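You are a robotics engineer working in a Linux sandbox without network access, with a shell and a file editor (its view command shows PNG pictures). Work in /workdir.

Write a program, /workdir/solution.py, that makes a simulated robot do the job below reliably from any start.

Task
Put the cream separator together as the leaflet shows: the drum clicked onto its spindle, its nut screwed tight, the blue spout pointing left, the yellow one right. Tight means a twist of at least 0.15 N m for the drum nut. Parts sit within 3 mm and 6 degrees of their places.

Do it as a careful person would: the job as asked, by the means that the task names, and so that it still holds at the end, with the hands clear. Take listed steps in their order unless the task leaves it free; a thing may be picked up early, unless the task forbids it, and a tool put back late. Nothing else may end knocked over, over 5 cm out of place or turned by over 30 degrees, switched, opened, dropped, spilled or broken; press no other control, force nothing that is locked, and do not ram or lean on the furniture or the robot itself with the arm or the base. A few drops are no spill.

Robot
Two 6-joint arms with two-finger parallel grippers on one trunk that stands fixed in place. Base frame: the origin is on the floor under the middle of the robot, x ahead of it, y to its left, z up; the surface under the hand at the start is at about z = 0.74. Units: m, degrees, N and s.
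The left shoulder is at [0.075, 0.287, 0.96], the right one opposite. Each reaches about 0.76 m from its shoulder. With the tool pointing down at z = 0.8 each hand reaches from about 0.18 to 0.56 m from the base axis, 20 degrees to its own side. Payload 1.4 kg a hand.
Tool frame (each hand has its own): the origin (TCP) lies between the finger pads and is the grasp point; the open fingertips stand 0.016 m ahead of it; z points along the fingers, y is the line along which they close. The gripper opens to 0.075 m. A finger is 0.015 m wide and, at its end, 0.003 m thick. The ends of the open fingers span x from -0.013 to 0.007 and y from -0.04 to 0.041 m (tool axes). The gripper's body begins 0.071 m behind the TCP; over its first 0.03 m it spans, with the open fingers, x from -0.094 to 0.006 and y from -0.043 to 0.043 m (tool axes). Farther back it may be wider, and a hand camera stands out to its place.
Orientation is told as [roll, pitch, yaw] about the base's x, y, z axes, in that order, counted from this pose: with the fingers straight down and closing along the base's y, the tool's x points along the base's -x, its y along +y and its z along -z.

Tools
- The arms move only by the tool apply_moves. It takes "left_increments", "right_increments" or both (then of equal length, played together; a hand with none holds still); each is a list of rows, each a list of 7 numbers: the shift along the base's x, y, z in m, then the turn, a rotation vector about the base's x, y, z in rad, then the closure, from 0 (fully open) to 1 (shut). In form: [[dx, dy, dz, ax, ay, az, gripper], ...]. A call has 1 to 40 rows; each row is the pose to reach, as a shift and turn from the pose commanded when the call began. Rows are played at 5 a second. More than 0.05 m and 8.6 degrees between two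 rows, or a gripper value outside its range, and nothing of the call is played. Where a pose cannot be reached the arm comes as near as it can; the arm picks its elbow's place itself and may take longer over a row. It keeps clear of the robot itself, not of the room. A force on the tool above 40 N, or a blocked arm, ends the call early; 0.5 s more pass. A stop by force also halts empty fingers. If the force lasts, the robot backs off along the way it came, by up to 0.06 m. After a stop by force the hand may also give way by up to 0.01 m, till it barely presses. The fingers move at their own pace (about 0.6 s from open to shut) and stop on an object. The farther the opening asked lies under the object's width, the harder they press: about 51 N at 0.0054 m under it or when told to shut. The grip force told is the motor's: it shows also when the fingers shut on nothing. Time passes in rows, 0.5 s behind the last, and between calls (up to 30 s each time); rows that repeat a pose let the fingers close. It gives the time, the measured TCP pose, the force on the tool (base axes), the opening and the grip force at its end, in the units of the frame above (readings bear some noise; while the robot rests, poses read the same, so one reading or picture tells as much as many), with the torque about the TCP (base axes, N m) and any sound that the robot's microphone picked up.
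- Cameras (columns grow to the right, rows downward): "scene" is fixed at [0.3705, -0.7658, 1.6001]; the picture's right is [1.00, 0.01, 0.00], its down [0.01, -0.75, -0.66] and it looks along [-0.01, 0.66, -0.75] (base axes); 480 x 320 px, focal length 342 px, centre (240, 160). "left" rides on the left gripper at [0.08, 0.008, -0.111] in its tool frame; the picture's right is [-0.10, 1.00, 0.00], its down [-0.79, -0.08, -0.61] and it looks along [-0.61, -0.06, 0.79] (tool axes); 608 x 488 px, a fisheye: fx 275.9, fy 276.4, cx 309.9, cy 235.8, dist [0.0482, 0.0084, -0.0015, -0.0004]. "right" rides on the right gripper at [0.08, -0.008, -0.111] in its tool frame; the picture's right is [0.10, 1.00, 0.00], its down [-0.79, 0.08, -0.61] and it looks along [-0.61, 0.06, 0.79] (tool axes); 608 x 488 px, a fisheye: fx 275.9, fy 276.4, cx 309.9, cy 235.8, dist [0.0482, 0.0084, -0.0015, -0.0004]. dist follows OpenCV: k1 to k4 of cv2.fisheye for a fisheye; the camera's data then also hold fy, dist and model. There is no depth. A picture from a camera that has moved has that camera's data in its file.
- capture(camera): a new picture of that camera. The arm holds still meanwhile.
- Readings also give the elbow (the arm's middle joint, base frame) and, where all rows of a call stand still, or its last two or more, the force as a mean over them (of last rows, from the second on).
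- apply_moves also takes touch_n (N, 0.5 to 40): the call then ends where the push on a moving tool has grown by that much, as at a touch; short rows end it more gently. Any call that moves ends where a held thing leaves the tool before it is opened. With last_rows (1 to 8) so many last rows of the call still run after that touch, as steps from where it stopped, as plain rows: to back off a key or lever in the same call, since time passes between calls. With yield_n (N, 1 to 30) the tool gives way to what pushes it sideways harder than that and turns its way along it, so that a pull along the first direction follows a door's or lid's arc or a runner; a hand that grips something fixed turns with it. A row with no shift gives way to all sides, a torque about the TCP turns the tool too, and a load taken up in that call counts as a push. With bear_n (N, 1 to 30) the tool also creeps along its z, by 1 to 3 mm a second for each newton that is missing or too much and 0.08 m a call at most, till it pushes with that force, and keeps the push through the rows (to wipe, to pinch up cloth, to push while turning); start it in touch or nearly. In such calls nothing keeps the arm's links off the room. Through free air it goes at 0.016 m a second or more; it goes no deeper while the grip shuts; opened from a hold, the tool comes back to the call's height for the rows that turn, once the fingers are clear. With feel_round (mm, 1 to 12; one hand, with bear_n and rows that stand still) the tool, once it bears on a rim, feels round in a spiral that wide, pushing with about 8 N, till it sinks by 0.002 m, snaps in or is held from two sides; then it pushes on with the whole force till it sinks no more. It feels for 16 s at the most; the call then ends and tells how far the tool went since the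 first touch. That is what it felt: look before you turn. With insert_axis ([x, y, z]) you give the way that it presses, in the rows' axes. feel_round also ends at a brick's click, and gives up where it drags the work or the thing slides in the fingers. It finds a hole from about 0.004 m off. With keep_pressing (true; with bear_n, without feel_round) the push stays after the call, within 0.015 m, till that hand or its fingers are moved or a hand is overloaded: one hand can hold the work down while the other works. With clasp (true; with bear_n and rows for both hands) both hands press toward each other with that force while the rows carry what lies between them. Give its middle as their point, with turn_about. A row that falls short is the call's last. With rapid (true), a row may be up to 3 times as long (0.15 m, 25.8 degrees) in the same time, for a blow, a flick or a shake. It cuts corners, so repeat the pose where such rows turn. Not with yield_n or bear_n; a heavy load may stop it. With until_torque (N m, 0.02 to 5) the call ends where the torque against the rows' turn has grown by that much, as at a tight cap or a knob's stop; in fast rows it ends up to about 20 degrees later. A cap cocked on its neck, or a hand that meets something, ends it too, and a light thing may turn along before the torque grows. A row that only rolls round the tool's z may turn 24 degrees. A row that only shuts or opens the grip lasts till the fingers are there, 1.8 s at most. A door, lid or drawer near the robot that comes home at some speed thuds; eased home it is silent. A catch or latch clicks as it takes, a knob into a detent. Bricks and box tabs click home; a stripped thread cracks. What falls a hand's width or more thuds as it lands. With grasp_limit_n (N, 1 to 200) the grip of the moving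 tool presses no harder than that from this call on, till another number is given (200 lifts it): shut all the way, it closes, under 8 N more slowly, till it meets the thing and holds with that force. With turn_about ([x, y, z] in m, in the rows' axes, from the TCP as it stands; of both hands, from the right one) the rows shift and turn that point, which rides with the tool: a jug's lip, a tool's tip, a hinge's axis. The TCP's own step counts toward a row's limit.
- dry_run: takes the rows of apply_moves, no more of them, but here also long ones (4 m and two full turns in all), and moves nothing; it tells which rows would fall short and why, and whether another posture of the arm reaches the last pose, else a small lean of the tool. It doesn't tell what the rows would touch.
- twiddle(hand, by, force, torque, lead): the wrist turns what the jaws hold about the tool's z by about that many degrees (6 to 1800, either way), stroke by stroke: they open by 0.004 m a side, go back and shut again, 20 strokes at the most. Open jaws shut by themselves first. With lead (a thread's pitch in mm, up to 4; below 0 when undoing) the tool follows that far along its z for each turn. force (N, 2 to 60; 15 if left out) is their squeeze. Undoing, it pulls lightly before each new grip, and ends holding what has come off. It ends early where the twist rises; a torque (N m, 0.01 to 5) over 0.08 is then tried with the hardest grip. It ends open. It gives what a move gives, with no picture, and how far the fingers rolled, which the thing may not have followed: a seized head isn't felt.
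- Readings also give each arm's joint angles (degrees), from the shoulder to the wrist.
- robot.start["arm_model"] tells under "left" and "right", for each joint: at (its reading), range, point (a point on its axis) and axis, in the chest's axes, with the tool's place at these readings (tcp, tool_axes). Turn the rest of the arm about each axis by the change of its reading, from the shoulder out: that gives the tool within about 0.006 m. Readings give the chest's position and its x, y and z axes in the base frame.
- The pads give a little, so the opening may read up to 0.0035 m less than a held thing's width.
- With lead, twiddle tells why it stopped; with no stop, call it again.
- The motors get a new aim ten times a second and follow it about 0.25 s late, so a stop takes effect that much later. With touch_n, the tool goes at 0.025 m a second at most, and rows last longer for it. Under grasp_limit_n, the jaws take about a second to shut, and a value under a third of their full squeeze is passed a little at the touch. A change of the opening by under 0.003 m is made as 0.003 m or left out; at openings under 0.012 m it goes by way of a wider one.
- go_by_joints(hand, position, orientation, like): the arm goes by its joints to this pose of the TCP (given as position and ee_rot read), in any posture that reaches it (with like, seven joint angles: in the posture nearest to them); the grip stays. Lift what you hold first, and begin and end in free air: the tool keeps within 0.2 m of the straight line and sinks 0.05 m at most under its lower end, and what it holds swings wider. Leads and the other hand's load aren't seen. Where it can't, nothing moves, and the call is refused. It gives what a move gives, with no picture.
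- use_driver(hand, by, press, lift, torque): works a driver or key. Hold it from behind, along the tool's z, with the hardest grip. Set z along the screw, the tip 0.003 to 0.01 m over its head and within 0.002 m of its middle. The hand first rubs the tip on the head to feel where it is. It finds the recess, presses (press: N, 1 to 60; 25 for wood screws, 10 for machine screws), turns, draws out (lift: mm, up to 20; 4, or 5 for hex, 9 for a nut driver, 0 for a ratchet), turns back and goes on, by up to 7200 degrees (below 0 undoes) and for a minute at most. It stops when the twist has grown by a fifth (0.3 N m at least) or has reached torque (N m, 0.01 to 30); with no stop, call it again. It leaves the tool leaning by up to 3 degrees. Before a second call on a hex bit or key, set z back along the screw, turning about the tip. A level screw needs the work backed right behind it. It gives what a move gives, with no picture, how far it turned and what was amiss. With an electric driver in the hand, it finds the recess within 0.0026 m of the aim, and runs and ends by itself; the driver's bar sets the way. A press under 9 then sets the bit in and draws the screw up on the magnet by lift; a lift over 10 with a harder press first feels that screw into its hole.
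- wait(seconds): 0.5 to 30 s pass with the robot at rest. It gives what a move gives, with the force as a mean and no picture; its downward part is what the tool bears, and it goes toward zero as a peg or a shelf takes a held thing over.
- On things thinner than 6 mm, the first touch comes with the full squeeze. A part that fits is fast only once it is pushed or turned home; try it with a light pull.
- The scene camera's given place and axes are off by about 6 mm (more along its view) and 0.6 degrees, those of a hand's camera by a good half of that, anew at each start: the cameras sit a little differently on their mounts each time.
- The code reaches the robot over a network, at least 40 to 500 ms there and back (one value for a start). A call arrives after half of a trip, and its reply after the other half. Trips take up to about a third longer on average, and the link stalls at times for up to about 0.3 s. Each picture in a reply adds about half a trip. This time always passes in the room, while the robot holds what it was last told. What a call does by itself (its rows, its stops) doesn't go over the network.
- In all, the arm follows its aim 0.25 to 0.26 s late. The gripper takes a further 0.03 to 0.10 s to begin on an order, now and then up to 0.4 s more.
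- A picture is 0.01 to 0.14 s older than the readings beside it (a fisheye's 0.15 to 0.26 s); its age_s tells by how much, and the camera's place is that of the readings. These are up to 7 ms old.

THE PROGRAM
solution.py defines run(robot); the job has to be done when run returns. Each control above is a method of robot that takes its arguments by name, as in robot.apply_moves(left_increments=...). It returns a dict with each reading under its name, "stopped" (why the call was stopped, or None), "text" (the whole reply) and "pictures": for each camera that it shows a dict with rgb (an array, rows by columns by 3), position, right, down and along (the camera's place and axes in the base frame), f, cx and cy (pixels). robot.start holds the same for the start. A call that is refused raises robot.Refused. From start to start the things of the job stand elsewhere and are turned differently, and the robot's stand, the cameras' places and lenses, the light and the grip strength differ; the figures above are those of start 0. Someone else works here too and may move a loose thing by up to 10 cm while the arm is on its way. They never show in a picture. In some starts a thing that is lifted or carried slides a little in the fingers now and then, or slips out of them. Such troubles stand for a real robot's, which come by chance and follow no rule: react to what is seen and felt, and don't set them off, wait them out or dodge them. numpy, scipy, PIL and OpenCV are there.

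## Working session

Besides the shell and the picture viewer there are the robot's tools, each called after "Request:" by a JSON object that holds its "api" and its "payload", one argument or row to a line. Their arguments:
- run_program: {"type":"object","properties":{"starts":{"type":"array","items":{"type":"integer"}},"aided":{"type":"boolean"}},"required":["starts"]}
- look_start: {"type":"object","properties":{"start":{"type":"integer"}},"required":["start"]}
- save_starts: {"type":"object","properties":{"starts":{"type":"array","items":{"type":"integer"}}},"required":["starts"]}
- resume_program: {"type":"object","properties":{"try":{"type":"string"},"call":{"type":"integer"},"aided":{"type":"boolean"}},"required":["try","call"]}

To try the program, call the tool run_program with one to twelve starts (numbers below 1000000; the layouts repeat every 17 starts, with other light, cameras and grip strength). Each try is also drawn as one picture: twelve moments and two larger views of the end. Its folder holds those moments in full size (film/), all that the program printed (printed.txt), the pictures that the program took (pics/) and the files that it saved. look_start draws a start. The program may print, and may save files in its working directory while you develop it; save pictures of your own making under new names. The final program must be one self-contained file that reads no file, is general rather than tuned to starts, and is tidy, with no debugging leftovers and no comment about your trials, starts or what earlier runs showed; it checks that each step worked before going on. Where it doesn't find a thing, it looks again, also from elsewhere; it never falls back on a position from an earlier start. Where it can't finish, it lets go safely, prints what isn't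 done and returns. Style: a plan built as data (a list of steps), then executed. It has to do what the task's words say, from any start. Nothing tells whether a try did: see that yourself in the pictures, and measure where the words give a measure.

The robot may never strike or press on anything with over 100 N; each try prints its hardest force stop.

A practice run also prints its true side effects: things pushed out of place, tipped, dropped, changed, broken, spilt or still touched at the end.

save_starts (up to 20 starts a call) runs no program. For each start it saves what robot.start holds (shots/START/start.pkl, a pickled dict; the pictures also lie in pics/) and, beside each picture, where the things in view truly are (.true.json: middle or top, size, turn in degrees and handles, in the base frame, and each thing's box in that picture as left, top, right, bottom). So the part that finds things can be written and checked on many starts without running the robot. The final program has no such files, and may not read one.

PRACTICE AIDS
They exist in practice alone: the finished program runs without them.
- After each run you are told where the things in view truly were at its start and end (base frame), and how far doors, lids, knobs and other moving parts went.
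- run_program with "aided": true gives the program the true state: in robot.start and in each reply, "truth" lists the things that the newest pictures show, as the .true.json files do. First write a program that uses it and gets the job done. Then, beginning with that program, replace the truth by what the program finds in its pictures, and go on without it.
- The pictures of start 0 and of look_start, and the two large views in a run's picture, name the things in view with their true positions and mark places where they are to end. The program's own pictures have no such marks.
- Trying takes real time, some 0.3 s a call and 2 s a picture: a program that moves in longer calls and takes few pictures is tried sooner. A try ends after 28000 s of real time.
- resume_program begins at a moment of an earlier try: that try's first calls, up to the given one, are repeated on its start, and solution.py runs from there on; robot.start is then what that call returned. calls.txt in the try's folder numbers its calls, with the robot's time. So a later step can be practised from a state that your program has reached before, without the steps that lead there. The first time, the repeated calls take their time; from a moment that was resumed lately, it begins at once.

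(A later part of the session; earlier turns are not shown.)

```bash
cd /workdir && sed -n 520,640p src/i_job.py; cat src/g_rig.py
```

```text
        if thing.holder:
            self.set_down(thing, self.planner.stages(thing))
        self.find_lost(thing, part)
        seats = {step.kind: self.seat_of(step) for action, step in PLAN[:PLAN.index(("fit", part))] if action == "fit"}
        later = [body for other in self.belief.known() if other is not thing
                 for body in other.bodies(other.pose if other.fitted else seats.get(other.kind, other.pose))]
        grasp = self.planner.transfer(thing, self.seat_of(part, part.drop), (part.clear - part.drop) * MM, later)
        if grasp and grasp.stage is not None:
            self.take(thing, grasp)
            self.lift(thing, part)
            self.set_down(thing, chain([grasp.stage], self.planner.stages(thing)))

    def swing(self, thing, part):
        """Looks at a spout's nozzle from close by; if it is off its direction, swings it there between the fingers."""
        rig, grasp = self.rig, self.planner.fork(thing)
        allowed = (4 if self.belief.one("milk tank").fitted else 2.5) * DEG
        self.approach(thing, grasp)
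        for _ in range(4):
            self.belief.suppose(thing, find_yaw(self.belief, [self.picture], thing), spread(0.5, 0.5, 0.5, 2))
            self.confirm(grasp.hand, thing)
            if abs(difference(thing.pose, self.seat_of(part))[5]) < allowed:
                return
            self.straddle(thing, grasp)
            rig.set_opening(grasp.hand, (grasp.grip.width + 1) * MM)
            goal = aim = self.seat_of(part) @ grasp.pose
            for _ in range(4):
                rig.glide(grasp.hand, aim, SLOW, free=False)
                short = (goal - self.belief.tool(grasp.hand))[:3, 3] @ goal[:3, 1]
                if abs(short) < MM:
                    break
                aim = shifted(aim, np.clip(short, -6 * MM, 6 * MM) * goal[:3, 1])
            self.let_go(grasp.hand, thing, self.seat_of(part), LIFT)
            self.look(grasp.hand)
        raise Trouble(f"the {thing.kind} does not point its way")

    def recover(self, thing, part, regrip):
        """Gets the hand clear after a trouble, with the thing if it still has it."""
        hand = self.hand
        if thing.holder and not self.holds(hand):
            self.belief.suppose(thing, self.belief.where(thing), spread(5, 5, 5, 5))
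            self.rig.servos[hand].mass, thing.missed = 0, True
        if thing.holder and self.engaged(thing, part):
            self.let_go(hand, thing, self.belief.where(thing), LIFT)
        elif thing.holder:
            self.lift(thing, part)
            if regrip:
                self.set_down(thing, self.planner.stages(thing))
        elif hand and hand not in self.parked:
            if self.rig.closure[hand] == 1:
                self.rig.set_opening(hand, self.rig.width(hand) + 1.5 * PLAY)
            if self.planner.cramped(hand):
                self.rise(hand, LIFT)

    def persist(self, work, thing, part, tries=8):
        """Does a piece of work, trying anew after each trouble."""
        for attempt in range(tries):
            try:
                if attempt:
                    self.recover(thing, part, regrip=attempt % 2 == 0)
                work(thing, part)
                self.shunned = {hand: [] for hand in SIDE}
                return
            except self.troubles as trouble:
                print(f"{part.kind}: {trouble}")
        raise Trouble(f"the {part.kind} failed {tries} times")

    # ---- the plan's actions

    def fit(self, part):
        thing = min((thing for thing in self.belief.all(part.kind) if not thing.fitted), key=lambda thing: thing.pose is None)
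        self.persist(self.assemble, thing, part)
        thing.fitted = True

    def keep_in_reach(self, part):
        thing = self.belief.one(part.kind)
        try:
            self.persist(self.put_aside, thing, part, tries=3)
        except Trouble:
            self.recover(thing, part, regrip=True)

    def aim(self, part):
        self.persist(self.swing, self.belief.one(part.kind), part)

    def withdraw(self):
        """Puts down what is still held and takes both hands clear."""
        for hand in sorted(SIDE, key=lambda hand: hand != self.hand):
            thing = self.belief.held(hand)
            with suppress(*self.troubles):
                if thing and self.holds(hand):
                    self.set_down(thing, self.planner.stages(thing))
            with suppress(*self.troubles):
                if thing and thing.holder:
                    self.unload(thing)
            with suppress(*self.troubles):
                self.park(hand)

    def unload(self, thing):
        """Lowers a held thing straight onto whatever is under it and lets it go."""
        hand, bodies = thing.holder, self.belief.bodies(but=thing)
        skin = carry(self.belief.where(thing), thing.body.skin(8 * MM))
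        depth = next(depth for depth in np.arange(0, 1, 2 * MM) if self.room.gap(skin - (depth + 2 * MM) * Z, bodies).min() < 0)
        with suppress(*self.troubles):
            self.rise(hand, -depth)
        self.let_go(hand, thing, self.belief.where(thing), LIFT)


def run(robot):
    job, steps = Job(robot), list(PLAN)
    try:
        job.survey()
        while steps:
            action, part = steps[0]
            getattr(job, action)(part)
            steps.pop(0)
        print("The separator is assembled.")
    except job.troubles as trouble:
        print(f"Stopped: {trouble}. Not done: " + ", ".join(f"{action} the {part.kind}" for action, part in steps))
    finally:
        job.withdraw()


# ---------------------------------------------------------------- moving and looking

FRICTION = np.array([0.28, 0.2, 0.25, 0.42, 0.6, 0.6]) * DEG
SCATTER = np.array([0.1, 0.2, 0.3, 0.25, 0.15, 0.15]) * DEG
STIFFNESS = np.array([80, 80, 80, 10, 10, 10])
FINE_JOINTS = [1, 3, 4]
BRISK, CALM, SLOW = 35 * MM, 12 * MM, 4 * MM


def strides(tools):
    """How far the tool goes between poses, with a radian of turn counted as 0.3 m."""
    cosines = (np.sum(tools[..., 1:, :3, :3] * tools[..., :-1, :3, :3], axis=(-1, -2)) - 1) / 2
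    return np.maximum(norm(np.diff(tools[..., :3, 3], axis=-2)), 0.3 * np.arccos(np.clip(cosines, -1, 1)))


def subdivided(hand, postures, most):
    """The postures, with as many between them as keep every stride under most."""
    postures = np.array(postures)
    while (counts := np.ceil(strides(tool_at(hand, postures)) / most + 1e-9).astype(int)).max() > 1:
        postures = np.vstack([postures[0]] + [np.linspace(a, b, n + 1)[1:] for a, b, n in zip(postures, postures[1:], counts)])
    return postures


def paced(hand, postures, pace):
    """One posture for each row along a path, easing in and out."""
    postures = subdivided(hand, postures, 10 * MM)
    along = np.r_[0, np.cumsum(strides(tool_at(hand, postures)) + 1e-9)]
    marks = [along[-1]]
    while marks[-1] > 0:
        marks.append(marks[-1] - min(pace, 0.8 * MM + 0.6 * (along[-1] - marks[-1]), 5 * MM + 0.4 * marks[-1]))
    return np.stack([np.interp(marks[::-1], along, column) for column in postures.T], 1)


class Servo:
    """Learns how far each joint trails its command: by a drift, by the load, and by friction when it moves."""

    def __init__(self, hand):
        self.hand, self.mass = hand, 0.0
        self.drift, self.scale = np.zeros(6), np.ones(6)
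        self.covariance = np.tile(np.diag([0.2 * DEG, 0.2]) ** 2, (6, 1, 1))

    def loads(self, joints):
        """The held weight's torques, and the friction as an angle; it grows with what a joint bears."""
        tool, points, axes = linkage(self.hand, joints)
        held = np.cross(axes, tool[:3, 3] - points)[:, 2] * 9.81 * self.mass
        return held, FRICTION + 0.17 * np.abs(held - weight_torques(tool, points, axes)) / STIFFNESS

    def friction(self, joints):
        return self.scale * self.loads(joints)[1]

    def trail(self, joints, directions=0):
        held, friction = self.loads(joints)
        return self.drift + held / STIFFNESS + directions * self.scale * friction

    def doubt(self, angle):
        self.covariance[:, 0, 0] += angle**2

    def learn(self, joints, directions, trail):
        surprise = np.clip(trail - self.trail(joints, directions), -3 * SCATTER, 3 * SCATTER)
        for j in np.flatnonzero(directions):
            terms = np.array([1, directions[j] * self.loads(joints)[1][j]])
            shared = self.covariance[j] @ terms
            gain = shared / (terms @ shared + SCATTER[j] ** 2)
            self.drift[j] += gain[0] * surprise[j]
            self.scale[j] = np.clip(self.scale[j] + gain[1] * surprise[j], 0.3, 2.5)
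            self.covariance[j] += np.diag([0.03 * DEG, 0.02]) ** 2 - np.outer(gain, shared)


class Rig:
    """The robot: moves that make up for the joints' friction, and pictures that go into the belief."""

    sounds = ""

    def __init__(self, robot, kinds):
        self.robot, self.belief = robot, Belief(kinds)
        self.servos = {hand: Servo(hand) for hand in SIDE}
        self.closure = {hand: 0.0 for hand in SIDE}
        self.commands = {hand: self.read_joints(robot.start, hand) for hand in SIDE}
        self.take(robot.start)

    @staticmethod
    def read_joints(reply, hand):
        rotation = Rotation.from_euler("xyz", reply[hand + "_ee_rot"], degrees=True).as_matrix()
        return joints_for(hand, frame(reply[hand + "_position"], rotation @ DOWN))

    def take(self, reply):
        self.reply = reply
        self.sounds += "".join(line for line in reply["text"].splitlines() if line.startswith("heard"))
        joints = {hand: self.read_joints(reply, hand) for hand in SIDE}
        self.belief.follow({hand: Reading(joints[hand], self.commands[hand] - joints[hand], reply[hand + "_width"])
                            for hand in SIDE})

    def joints(self, hand):
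        return self.belief.readings[hand].joints

    def width(self, hand):
        return self.belief.readings[hand].width

    def anchor(self, hand):
        """Gives the arm a command that is known exactly, where it stands."""
        tool = tool_at(hand, self.joints(hand))
        angles = Rotation.from_matrix(tool[:3, :3] @ DOWN).as_euler("xyz", degrees=True)
        reply = self.robot.go_by_joints(hand=hand, position=tool[:3, 3].tolist(), orientation=angles.tolist())
        self.commands[hand] = self.joints(hand)
        self.take(reply)

    def rows(self, hand, commands):
        """Joint commands as rows, with turns that run on past half a circle."""
        start, rows = tool_at(hand, self.commands[hand]), [np.zeros(7)]
        for tool in tool_at(hand, commands):
            row = np.r_[difference(tool, start), self.closure[hand]]
            if norm(row[3:6] - rows[-1][3:6]) > np.pi:
                row[3:6] -= 2 * np.pi * unit(row[3:6])
            rows.append(row)
        return np.array(rows[1:])

    def play(self, hand, commands, **options):
        """Sends joint commands, in as few calls as their number and their turns allow."""
        commands = subdivided(hand, np.vstack([self.commands[hand], commands]), 42 * MM)[1:]
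        while len(commands):
            rows = self.rows(hand, commands[:40])
            count = 1 + np.cumprod(norm(np.diff(rows[:, 3:6], axis=0)) < 8.5 * DEG).sum()
            reply = self.robot.apply_moves(**{hand + "_increments": rows[:count].tolist()}, **options)
            self.commands[hand], commands = commands[count - 1], commands[count:]
            self.take(reply)
            if reply["stopped"] or "out of reach" in reply["text"]:
                self.anchor(hand)
                raise Trouble(f"the {hand} arm was stopped: {reply['stopped'] or 'out of reach'}")

    def move(self, hand, postures, pace, free=True):
        """Takes the joints' readings through these postures, then eases the command so that they rest."""
        servo = self.servos[hand]
        path = paced(hand, np.vstack([self.joints(hand), postures]), pace)
        steps = np.diff(path, axis=0)
        directions = np.sign(steps) * (np.abs(steps).sum(0) > 0.05 * DEG)
        commands = np.array([joints + servo.trail(joints, way) for joints, way in zip(path[1:], directions)])
        start = self.joints(hand)
        self.play(hand, np.vstack([commands, commands[-1], path[-1] + servo.trail(path[-1])]))
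        servo.doubt(0.008 * min(norm(path[-1] - start), 0.6))
        if free:
            steady = np.cumprod(directions[::-1] == directions[-1], axis=0)[::-1]
            beyond = (self.joints(hand) - path[-1]) * directions[-1]
            telling = (beyond < -2 * SCATTER) | (np.abs(np.sum(steps * steady, axis=0)) > 2 * SCATTER)
            servo.learn(path[-1], directions[-1] * telling, commands[-1] - self.joints(hand))

    def postures_to(self, hand, tool):
        """The postures along a straight line from where the tool is."""
        start = self.belief.tool(hand)
        count = int(strides(np.array([start, tool]))[0] / (15 * MM)) + 1
        postures = np.array([self.belief.joints_to(hand, blend(start, tool, (i + 1) / count)) for i in range(count)])
        if joint_room(postures).min() < 0:
            raise Trouble(f"the {hand} arm can't reach")
        return postures

    def glide(self, hand, tool, pace=CALM, free=True):
        self.move(hand, self.postures_to(hand, tool), pace, free)

    def nudge(self, hand, point, shift, free=True):
        """Shifts a point that rides with the tool by shoulder and wrist alone: few joints, little error."""
        change = np.zeros(6)
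        change[FINE_JOINTS] = np.linalg.solve(point_slopes(hand, self.joints(hand), point)[:, FINE_JOINTS], shift)
        if np.abs(change).max() > 4 * DEG or joint_room(self.joints(hand) + change) < 0:
            self.glide(hand, shifted(self.belief.tool(hand), shift), SLOW, free)
        else:
            self.move(hand, [self.joints(hand) + change], SLOW, free)

    def sinking(self, hand, point, depth):
        """The shoulder's turn that lowers a point riding with the tool, and the point's shift with it."""
        slope = point_slopes(hand, self.joints(hand), point)[:, 1]
        return np.eye(6)[1] * depth / -slope[2], slope * depth / -slope[2]

    def swing(self, hand, point, shift):
        """The wrist's turn that shifts a point riding with the tool sideways."""
        slopes = point_slopes(hand, self.joints(hand), point)
        return np.r_[0, 0, 0, np.linalg.solve(slopes[:2, 3:5], shift[:2]), 0]

    def rub(self, hand, point, shift, reach, depth=5 * MM):
        """Bears lightly on a rim, and sweeps a point to and fro round a place so that it drops into a hole there."""
        joints = self.joints(hand)
        slopes, friction = point_slopes(hand, joints, point), self.servos[hand].friction(joints)
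        levers, force = norm(slopes[:2].T), depth * STIFFNESS[1] / slopes[2, 1] ** 2
        middle = joints + self.servos[hand].trail(joints) + self.swing(hand, point, shift) - force * slopes[2] / STIFFNESS
        slow = np.interp(np.arange(37), [0, 3, 14, 34, 36], [0, 0, 1, -1, -1])
        commands = np.tile(middle, (37, 1))
        commands[:, 1] += friction[1]
        commands[:, 3] += slow * reach / levers[3] + np.sign(np.diff(slow, prepend=0)) * friction[3]
        commands[:, 4] += np.resize([0, 1, 0, -1], 37) * (reach / levers[4] + friction[4] + 0.5 * force * levers[4] / STIFFNESS[4])
        self.play(hand, np.vstack([commands, middle]))

    def press(self, hand, tool, force):
        """Pushes down from about this pose, by winding up the soft joints, and eases off again."""
        joints = self.belief.joints_to(hand, tool)
        wind = point_slopes(hand, joints, tool_at(hand, joints)[:3, 3]).T @ (-force * Z) / STIFFNESS
        rising = np.linspace(0, 1, int(force / 3.5) + 2)
        self.play(hand, joints + self.servos[hand].trail(joints) + np.r_[rising, 1, rising[::-1]][:, None] * wind)

    def wind(self, hand, tools):
        """Takes a tool that grips something through these poses; gives the twist about z that holds it back."""
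        path = np.array([self.belief.joints_to(hand, tool) for tool in tools])
        commands = [joints + self.servos[hand].trail(joints, way) for joints, way in zip(path[1:], np.sign(np.diff(path, axis=0)))]
        self.play(hand, np.array(commands + commands[-1:]))
        upright = linkage(hand, path[-1])[2][:, 2]
        return upright @ (self.joints(hand) - path[-1]) / np.sum(upright**2 / STIFFNESS)

    def reaches(self, hand, postures):
        """Whether the robot itself finds this path in reach and clear of its own body."""
        postures = subdivided(hand, np.vstack([self.joints(hand), postures]), 60 * MM)[1:]
        some = np.unique(np.linspace(0, len(postures) - 1, 40).astype(int))
        return "fall short" not in self.robot.dry_run(**{hand + "_increments": self.rows(hand, postures[some]).tolist()})["text"]

    def set_opening(self, hand, opening, force=200):
        self.closure[hand] = float(np.clip(1 - opening / OPEN, 0, 1))
        self.play(hand, np.tile(self.commands[hand], (3, 1)), grasp_limit_n=force)

    def picture(self, hand):
        return Picture(self.robot.capture(camera=hand)["pictures"][hand], hand, self.belief.readings)
```

```bash
cd /workdir && cat src/h_planning.py
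```

```text
# ---------------------------------------------------------------- planning


@dataclass(frozen=True)
class Grip:
    """A way to pinch a part, in mm: across its axis (radius 0), by its wall, or by the two faces of a flange."""

    radius: float
    heights: tuple
    width: float
    opening: float
    cost: float = 0.0
    flange: bool = False


GRIPS = {
    "drum bottom": [Grip(0, (48, 57, 66), 13.2, 30), Grip(0, (2.5, 0.5), 56, 70, 0.5), Grip(21, (8.2,), 16.3, 32, 0.6, True)],
    "cone disc": [Grip(0, (1, 2.5, 4), 56, 72)],
    "top disc": [Grip(0, (1, 2.5, 4), 56, 72)],
    "drum hood": [Grip(0, (18, 24), 66, 75)],
    "drum nut": [Grip(0, (9, 11, 13), 30, 45)],
    "skim spout": [Grip(53.4, (34, 38), 3.2, 21)],
    "cream spout": [Grip(53.4, (32, 38), 3.2, 21)],
    "float chamber": [Grip(53.5, (20, 24), 3, 21)],
    "milk float": [Grip(0, (11, 13, 15, 17), 56, 69)],
    "milk tank": [Grip(83.4, (80, 85), 3.5, 21)],
    "tank stopper": [Grip(0, (108, 112), 21.2, 39)],
}
NOZZLE_GRIP = Grip(0, (), 17, 35)
NOZZLE_ROOT = 26 * MM  # so far to either side of a nozzle, a finger would meet its thick root
PAD = np.array([-1, 0, 8]) * MM
PLAY = 10 * MM
NEAR, LIFT = 14 * MM, 40 * MM
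STAGING_COST = 1.8
SAFE_HEIGHT = TABLE + 110 * MM
SPINS = np.array([frame(rotation=rotation) for rotation in about(2, np.arange(36) * 10 * DEG)])
GRIPPER_BODY = np.array([[x, y, z] for z in (-71, -101) for x in (6.4, -94) for y in (-46, 46)]) * MM
GRIPPER_BALLS = np.array([[-44, 0, -125, 44], [-44, 0, -165, 46], [56, 0, -125, 18], [25, 0, -125, 18],
                          [84, 0, -122, 25]]) * MM
WHOLE_HAND = np.array([0, 0, -40, 70]) * MM


@lru_cache(None)
def gripper_balls(opening):
    """Balls that cover the gripper with some margin, as rows of centre and radius in the tool frame."""
    blocks = [(finger, margin) for wedge, counts, margin in zip(FINGER_WEDGES, ((6, 4, 2), (5, 5, 2), (2, 6, 2)), (0, 1, 2))
              for finger in both_fingers(solid(wedge, counts), opening)] + [(solid(GRIPPER_BODY, (2, 7, 6)), 2)]
    return np.vstack([np.c_[points, np.full(len(points), margin * MM)] for points, margin in blocks] + [GRIPPER_BALLS])


def arm_balls(hand, postures, riding):
    """Centres and radii of the balls of an arm, with those that ride on its tool, for an array of postures."""
    tools, points, axes = linkage(hand, postures)
    forearm = [points[:, 3] + share * (points[:, 2] - points[:, 3]) for share in (0, 0.25, 0.5, 0.75, 1)]
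    wrist_motor = points[:, 4] + 72 * MM * SIDE[hand] * axes[:, 4]
    centres = riding[:, :3] @ tools[:, :3, :3].transpose(0, 2, 1) + tools[:, None, :3, 3]
    return np.hstack([centres, np.stack(forearm + [wrist_motor], 1)]), np.r_[riding[:, 3], [50 * MM] * 5, 45 * MM]


@lru_cache(None)
def grasps(kind, grip):
    """Tool poses in the part's frame that fit this grip, at every tilt about the closing line, and their costs."""
    body, poses, costs = SHAPES[kind][0], [], []
    finger = np.vstack([solid(wedge, (12, 8, 2)) for wedge in FINGER_WEDGES[:2]])
    by_wall = grip.radius and not grip.flange
    balls = gripper_balls(grip.width * MM + (PLAY if by_wall else 3 * MM))
    for rank, height in enumerate(grip.heights):
        for tilt in (np.arange(-30, 31, 15) if grip.flange else np.arange(-170, 181, 10)) * DEG:
            for yaw in (0, np.pi) if grip.radius else (0,):
                rotation = turn(-90 * DEG * grip.flange * X) @ pointing(yaw, tilt)
                pose = frame(np.array([0, grip.radius, height]) * MM - rotation @ PAD, rotation)
                if by_wall:
                    inside = carry(pose, finger)
                    inside = inside[inside[:, 2] < body.height, 0]
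                    pose = shifted(pose, -(inside.min() + inside.max()) / 2 * X)
                if (body.gap(carry(pose, balls[:, :3])) - balls[:, 3]).min() > 0:
                    poses.append(pose)
                    costs.append(grip.cost + 0.12 * rank + 1.5 * np.tanh(((tilt - 12 * DEG) / (55 * DEG)) ** 2))
    return np.array(poses), np.array(costs)


def squared(pose):
    """The pose spun about its own axis so that its y is level; upright poses stay as they are."""
    axis = pose[:3, 2]
    if abs(axis[2]) > 0.995:
        return pose
    level_y = unit(np.cross(Z, axis))
    return frame(pose[:3, 3], np.stack([np.cross(level_y, axis), level_y, axis], 1))


@dataclass
class Grasp:
    """Which hand takes a thing, with the tool's pose in the thing's frame, and where it is to go from there."""

    cost: float
    hand: str
    grip: Grip
    pose: np.ndarray
    stage: np.ndarray = None


class Planner:
    """Grasps and paths. Postures here are true joint angles, not readings."""

    def __init__(self, belief, room, shunned):
        self.belief, self.room, self.shunned = belief, room, shunned

    def posture(self, hand):
        return joints_for(hand, self.belief.tool(hand))

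    def room_left(self, hand, postures):
        return joint_room(self.belief.read_as(hand, postures))

    def riding(self, hand):
        """The balls of the gripper as it is now, and of what it holds."""
        balls, thing = [gripper_balls(round(self.belief.readings[hand].width, 3))], self.belief.held(hand)
        for shape, pose in thing.bodies(thing.pose) if thing else ():
            points = carry(pose, shape.skin(max(8 * MM, shape.reach / 5)))
            balls.append(np.c_[points, np.zeros(len(points))])
        return np.vstack(balls)

    def gaps(self, hand, postures, riding, bodies):
        """For each posture, how far each of the arm's balls is from the room and these bodies."""
        centres, radii = arm_balls(hand, postures, riding)
        return self.room.gap(centres.reshape(-1, 3), bodies).reshape(centres.shape[:2]) - radii

    def clearance(self, hand, postures, riding, bodies):
        """How far the arm is from the room and these bodies, and from its stand as the robot itself reckons it."""
        centres, radii = arm_balls(hand, self.belief.read_as(hand, postures), riding)
        to_stand = stand_gap(centres) - radii - 3 * MM
        return np.minimum(self.gaps(hand, postures, riding, bodies).min(1), to_stand.min(1))

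    def stance_costs(self, hand, tools, opening, bodies, rise):
        """What it costs to come straight down by rise to each tool pose: infinite if it can't be done."""
        shape, tools = tools.shape[:-2], tools.reshape(-1, 4, 4)
        low, high = joints_for(hand, tools), joints_for(hand, frame(rise * Z) @ tools)
        room = np.minimum(self.room_left(hand, low), self.room_left(hand, high))
        some = np.flatnonzero((room > 4 * DEG) & (tools[:, 2, 2] < 0.3) & (np.abs(high - low).max(1) < 50 * DEG))
        clear = np.full(len(tools), np.inf)
        for share in (0, 0.3, 0.65, 1):
            postures = joints_for(hand, frame(share * rise * Z) @ tools[some])
            found = self.clearance(hand, postures, gripper_balls(round(opening, 3)), bodies)
            clear[some] = np.minimum(clear[some], found)
            some, found = some[found > 0.5 * MM], found[found > 0.5 * MM]
        costs = np.full(len(tools), np.inf)
        costs[some] = (np.maximum(1 - clear[some] / (4 * MM), 0) ** 2 + np.maximum(1 - found / (14 * MM), 0) ** 2
                       + 2 * np.maximum(1 - room[some] / (20 * DEG), 0) ** 2
                       + 0.4 * ((low[some, 4] - np.pi / 2) / (45 * DEG)) ** 2 + 0.15 * (low[some, 5] / (90 * DEG)) ** 2
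                       + np.maximum(1 - (low[some, 2] - 25 * DEG) / (50 * DEG), 0) ** 2
                       + np.maximum(low[some, 0] / (15 * DEG) - 3.5, 0) ** 2)
        eyes = (frame(LIFT * Z) @ tools @ MOUNT[hand])[:, :3, 3]
        costs += behind_stand(eyes, tools[:, :3, 3] - 15 * MM * Z)
        for tool in self.shunned[hand]:
            costs += 1.5 * np.maximum(1 - strides(np.stack(np.broadcast_arrays(tools, tool), 1))[:, 0] / 0.12, 0)
        return costs.reshape(shape)

    def options(self, thing, pose, others, rise=None, useful=None):
        """For each hand and grip, the costs by spin and grasp of taking the thing at this pose among other bodies.

        With rise, they are those of bringing it down there by so much and letting go.
        """
        bodies, table = others + thing.bodies(pose), {}
        for hand in SIDE:
            for grip in GRIPS[thing.kind]:
                local, _ = grasps(thing.kind, grip)
                some = np.isfinite(useful[hand, grip]).any(0) if useful else np.ones(len(local), bool)
                opening = min(grip.width * MM + PLAY, OPEN) if rise else grip.opening * MM
                table[hand, grip] = np.full((len(SPINS), len(local)), np.inf)
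                table[hand, grip][:, some] = self.stance_costs(hand, pose @ SPINS[:, None] @ local[some], opening, bodies, rise or LIFT)
                if thing.kind in SPOUTS:
                    pads = SPINS[:, None] @ local @ np.r_[PAD, 1]
                    table[hand, grip][(pads[..., 0] > 0) & (np.abs(pads[..., 1]) < NOZZLE_ROOT)] = np.inf
        return table

    @staticmethod
    def match(thing, taking, leaving):
        """The best grasp that serves at both ends; a part without a nozzle may arrive at any spin."""
        best = None
        for (hand, grip), costs in taking.items():
            local, own = grasps(thing.kind, grip)
            costs = costs + own + (leaving[hand, grip] if thing.kind in SPOUTS else leaving[hand, grip].min(0))
            spin, which = np.unravel_index(costs.argmin(), costs.shape)
            if costs[spin, which] < (best.cost if best else np.inf):
                best = Grasp(costs[spin, which], hand, grip, SPINS[spin] @ local[which])
        return best

    def stages(self, thing):
        """Poses on free parts of the table at which the thing could be put down to be gripped anew."""
        places = level(TABLE + 13 * MM)
        free = self.room.gap(places + 40 * MM * Z, self.belief.bodies(but=thing)) > 40 * MM
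        free &= (self.room.to_edge.ravel() > thing.body.reach + 20 * MM) & (self.room.beside_board(places) > thing.body.reach + 5 * MM)
        for other in self.belief.known():
            if other is not thing and not other.holder:
                free &= norm((places - carry(other.pose, other.middle))[:, :2]) > other.body.reach + thing.body.reach + 10 * MM
        places = places[free & (places[:, 0] > 0.24)]
        awkward = np.minimum(*(np.abs(norm((places - shoulder(hand))[:, :2]) - 0.38) for hand in SIDE))
        awkward += 0.4 * norm(places - self.belief.where(thing)[:3, 3])
        rests = [rest for rest in thing.body.rests() if rest[0] == 0 or thing.kind in ("drum bottom", "tank stopper") and rest[0] > 80 * DEG]
        for i in leaders(places, -awkward, 0.07, 8):
            for tilt, height in rests[thing.kind == "tank stopper":]:
                for yaw in RANDOM.permutation(8) * 45 * DEG if tilt or thing.kind in SPOUTS else (0,):
                    rotation = turn(yaw * Z) @ turn(tilt * Y)
                    pose = frame([*(places[i] - rotation @ thing.middle)[:2], TABLE + height], rotation)
                    skin = np.vstack([carry(place, shape.skin(10 * MM)) for shape, place in thing.bodies(pose)])
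                    skin[:, 2] = np.maximum(skin[:, 2], TABLE + 9 * MM)
                    if self.room.gap(skin, self.belief.bodies(but=thing)).min() > 8 * MM:
                        yield pose

    def steepest(self, thing):
        """The grasp that best lets a hand push an upright thing down."""
        table = self.options(thing, thing.pose, self.belief.bodies(but=thing))
        return self.match(thing, {(hand, grip): costs + 8 * (1 + grasps(thing.kind, grip)[0][:, 2, 2])
                                  for (hand, grip), costs in table.items()}, table)

    def fork(self, thing):
        """The grasp that best puts the fingers on either side of a spout's nozzle."""
        pad = carry(NOZZLE.place, 0.9 * NOZZLE.height * Z)
        rotations = [turn(roll * DEG * X) @ pointing(yaw * DEG, pitch * DEG)
                     for roll in (0, -25, 25) for yaw in (0, 180) for pitch in range(-60, 61, 15)]
        poses = np.array([frame(pad - rotation @ PAD, rotation) for rotation in rotations])
        opening, bodies = NOZZLE_GRIP.opening * MM, self.belief.bodies()
        costs = {hand: self.stance_costs(hand, thing.pose @ poses, opening, bodies, LIFT) + np.abs(poses[:, 2, 1])
                 for hand in SIDE}
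        hand = min(SIDE, key=lambda hand: costs[hand].min())
        if np.isfinite(costs[hand].min()):
            return Grasp(costs[hand].min(), hand, NOZZLE_GRIP, poses[costs[hand].argmin()])

    def transfer(self, thing, goal, rise, later=None):
        """The best grasp to bring a thing to its goal, directly or by way of a stage on the table.

        With later, the bodies as they will stand by then, only the way to a stage is taken now.
        """
        start, now = thing.pose if thing.kind in SPOUTS else squared(thing.pose), self.belief.bodies(but=thing)
        here, leaving = self.options(thing, start, now), self.options(thing, goal, later or now, rise)
        best, found = self.match(thing, self.options(thing, start, later) if later else here, leaving), 0
        for stage in self.stages(thing) if not best or best.cost > STAGING_COST + (1 if later else 2) else ():
            first = self.match(thing, here, self.options(thing, stage, now, LIFT, here))
            second = first and self.match(thing, self.options(thing, stage, later or now, useful=leaving), leaving)
            if second:
                first.cost = max(first.cost, second.cost) + 0.1 * second.cost + STAGING_COST
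                first.stage = stage @ inverse(start) @ thing.pose
                best, found = first if not best or first.cost < best.cost else best, found + 1
            if found >= 8 and best.cost < STAGING_COST + 1.5 + 0.08 * found:
                break
        if best:
            best.pose = inverse(thing.pose) @ start @ best.pose
        return best

    def best_spin(self, thing, goal, rise, opening):
        """The goal, spun about its axis to where the hand that holds the thing gets there best."""
        goals = goal @ (SPINS[:1] if thing.kind in SPOUTS else SPINS)
        bodies = self.belief.bodies(but=thing)
        costs = self.stance_costs(thing.holder, goals @ inverse(thing.pose), opening, bodies, rise)
        return goals[costs.argmin()] if np.isfinite(costs.min()) else None

    def cramped(self, hand):
        """Whether the hand is close to anything."""
        return self.clearance(hand, self.posture(hand)[None], self.riding(hand), self.belief.bodies())[0] < 10 * MM

    def longest_arc(self, hand, tool, centre):
        """The widest span of turns about the upright through centre that the tool can make, as its two ends."""
        angles = np.arange(-24, 25) * 5 * DEG
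        postures = joints_for(hand, np.array([nudged(tool, np.r_[np.zeros(5), angle], centre) for angle in angles]))
        good = (self.room_left(hand, postures) > 8 * DEG) & (postures[:, 2] > 55 * DEG) & (np.abs(postures[:, 5]) < 95 * DEG)
        good &= self.clearance(hand, postures, GRIPPER_BALLS, self.belief.bodies()) > 10 * MM
        back, forth = (np.cumprod(side).sum() for side in (good[24::-1], good[24:]))
        return -5 * DEG * max(back - 1, 0), 5 * DEG * max(forth - 1, 0)

    def hover(self, hand, tool, height):
        """A pose about so high over another, moved aside if something is close to the hand or its load on the way."""
        riding, bodies = self.riding(hand), self.belief.bodies(but=self.belief.held(hand))
        asides = np.vstack([np.zeros(3)] + [about(2, np.arange(8) * 45 * DEG) @ X * reach * MM for reach in (20, 45, 75)])
        asides = np.vstack([asides, asides + (LIFT - height) * Z]) if height > LIFT else asides
        costs = 4 * norm(asides)
        for share in (0.25, 0.5, 0.75, 1):
            postures = joints_for(hand, np.array([shifted(tool, NEAR * Z + share * (aside + (height - NEAR) * Z)) for aside in asides]))
            costs += np.maximum(1 - self.clearance(hand, postures, riding, bodies) / (share * 20 * MM), 0) ** 2
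            costs += np.maximum(1 - self.room_left(hand, postures) / (4 * DEG), 0) * 20
        return shifted(tool, asides[costs.argmin()] + height * Z)

    def judge(self, hand, paths, riding):
        """Lengths of paths, costs for going close or low, and how much clearer they are than they must be."""
        centres, radii = arm_balls(hand, paths.reshape(-1, 6), riding)
        bodies = self.belief.bodies(but=self.belief.held(hand))
        clear = self.clearance(hand, paths.reshape(-1, 6), riding, bodies).reshape(paths.shape[:2])
        others, other_radii = arm_balls(OTHER[hand], self.posture(OTHER[hand])[None], np.vstack([GRIPPER_BALLS, WHOLE_HAND]))
        apart = norm(centres[:, ::6, None] - others) - radii[::6, None] - other_radii
        clear = np.minimum(clear, apart.min((1, 2)).reshape(clear.shape))
        low, tools = (centres[..., 2] - radii).min(1).reshape(clear.shape), tool_at(hand, paths)
        steps = strides(tools)
        along = np.c_[np.zeros(len(paths)), steps.cumsum(1)]

        def funnel(values, most, slope, from_start, to_end):
            return np.minimum(most, np.minimum(values[:, :1] + slope * from_start, values[:, -1:] + slope * to_end))

        ends = along, along[:, -1:] - along
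        floor = funnel(low, SAFE_HEIGHT, 2, *(norm((tools - tools[:, [i]])[..., :2, 3]) for i in (0, -1)))
        room = self.room_left(hand, paths)
        cramped = np.maximum(funnel(room, 6 * DEG, 1, *ends) - room, 0)
        pain = ((np.maximum(funnel(clear, 25 * MM, 0.4, *ends) - clear, 0) / (3.5 * MM)) ** 2
                + (np.maximum(floor - low, 0) / (14 * MM)) ** 2 + (cramped / (0.5 * DEG)) ** 2)
        spare = np.minimum(clear - funnel(clear - 2 * MM, 9 * MM, 0.08, *ends), 0.1 * (3 * DEG - cramped))
        return along[:, -1], np.sum((pain[:, 1:] + pain[:, :-1]) / 2 * steps, axis=1), spare.min(1)

    def paths(self, hand, tool):
        """Clear paths to a tool pose, as their postures after the start.

        Three poses on the way are shifted about till the path is good. Most trials are judged by a
        few of the balls only; those that a full check finds too close are added to them.
        """
        start, riding = self.belief.tool(hand), self.riding(hand)
        ends, bodies = joints_for(hand, np.array([start, tool])), self.belief.bodies(but=self.belief.held(hand))
        watched = (riding[:, 3] > 10 * MM) | (RANDOM.random(len(riding)) < 0.12)

        def corners(twists):
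            first, last = (joints_for(hand, np.array([nudged(pose, twist, pose[:3, 3]) for twist in twists[:, i]]))
                           for pose, i in ((start, 0), (tool, 2)))
            middle = [nudged(pose, twist, pose[:3, 3]) for pose, twist in zip(tool_at(hand, (first + last) / 2), twists[:, 1])]
            return np.stack(np.broadcast_arrays(ends[0], first, joints_for(hand, np.array(middle)), last, ends[1]), 1)

        def sampled(vias):
            legs = strides(tool_at(hand, vias))[:, None] + 1e-9
            marks = legs.sum(2, keepdims=True) * np.sin(np.linspace(0, np.pi / 2, 41))[:, None] ** 2
            return ends[0] + np.clip((marks - legs.cumsum(2)) / legs + 1, 0, 1) @ np.diff(vias, axis=1)

        def watch(path):
            gaps = self.gaps(hand, path, riding, bodies)[:, :len(riding)]
            watched[gaps.argmin(1)[gaps.min(1) < 20 * MM]] = True

        watch(ends)
        twists = np.zeros((32, 3, 6))
        twists[..., 2] = [(a, b, c) for a in (0, 0.03, 0.07, 0.12) for b in (0, 0.05) for c in (0, 0.03, 0.07, 0.12)]
        seeds = twists
        for attempt in range(120):
            vias = corners(twists)
            lengths, pains, spares = self.judge(hand, sampled(vias), riding[watched])
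            order, allowed = np.argsort(lengths + pains + (spares < 0)), 0.03 * 1.25**attempt
            if spares[order[0]] > 0 and pains[order[0]] < allowed:
                path = subdivided(hand, vias[order[0]], 10 * MM)
                _, pain, spare = self.judge(hand, path[None], riding)
                if spare[0] > 0 and pain[0] < 2 * allowed:
                    yield path[1:]
                    order = order[::-1]
                watch(path)
            sizes = RANDOM.choice([0, 0, 0.3, 1, 2.5], (21, 3, 1)) * ([20 * MM] * 3 + [5 * DEG] * 3)
            varied = np.repeat(twists[order[:3]], 7, 0) + sizes * RANDOM.normal(size=(21, 3, 6))
            twists = np.vstack([twists[order[:3]], varied, RANDOM.permutation(seeds)[:4]])
```

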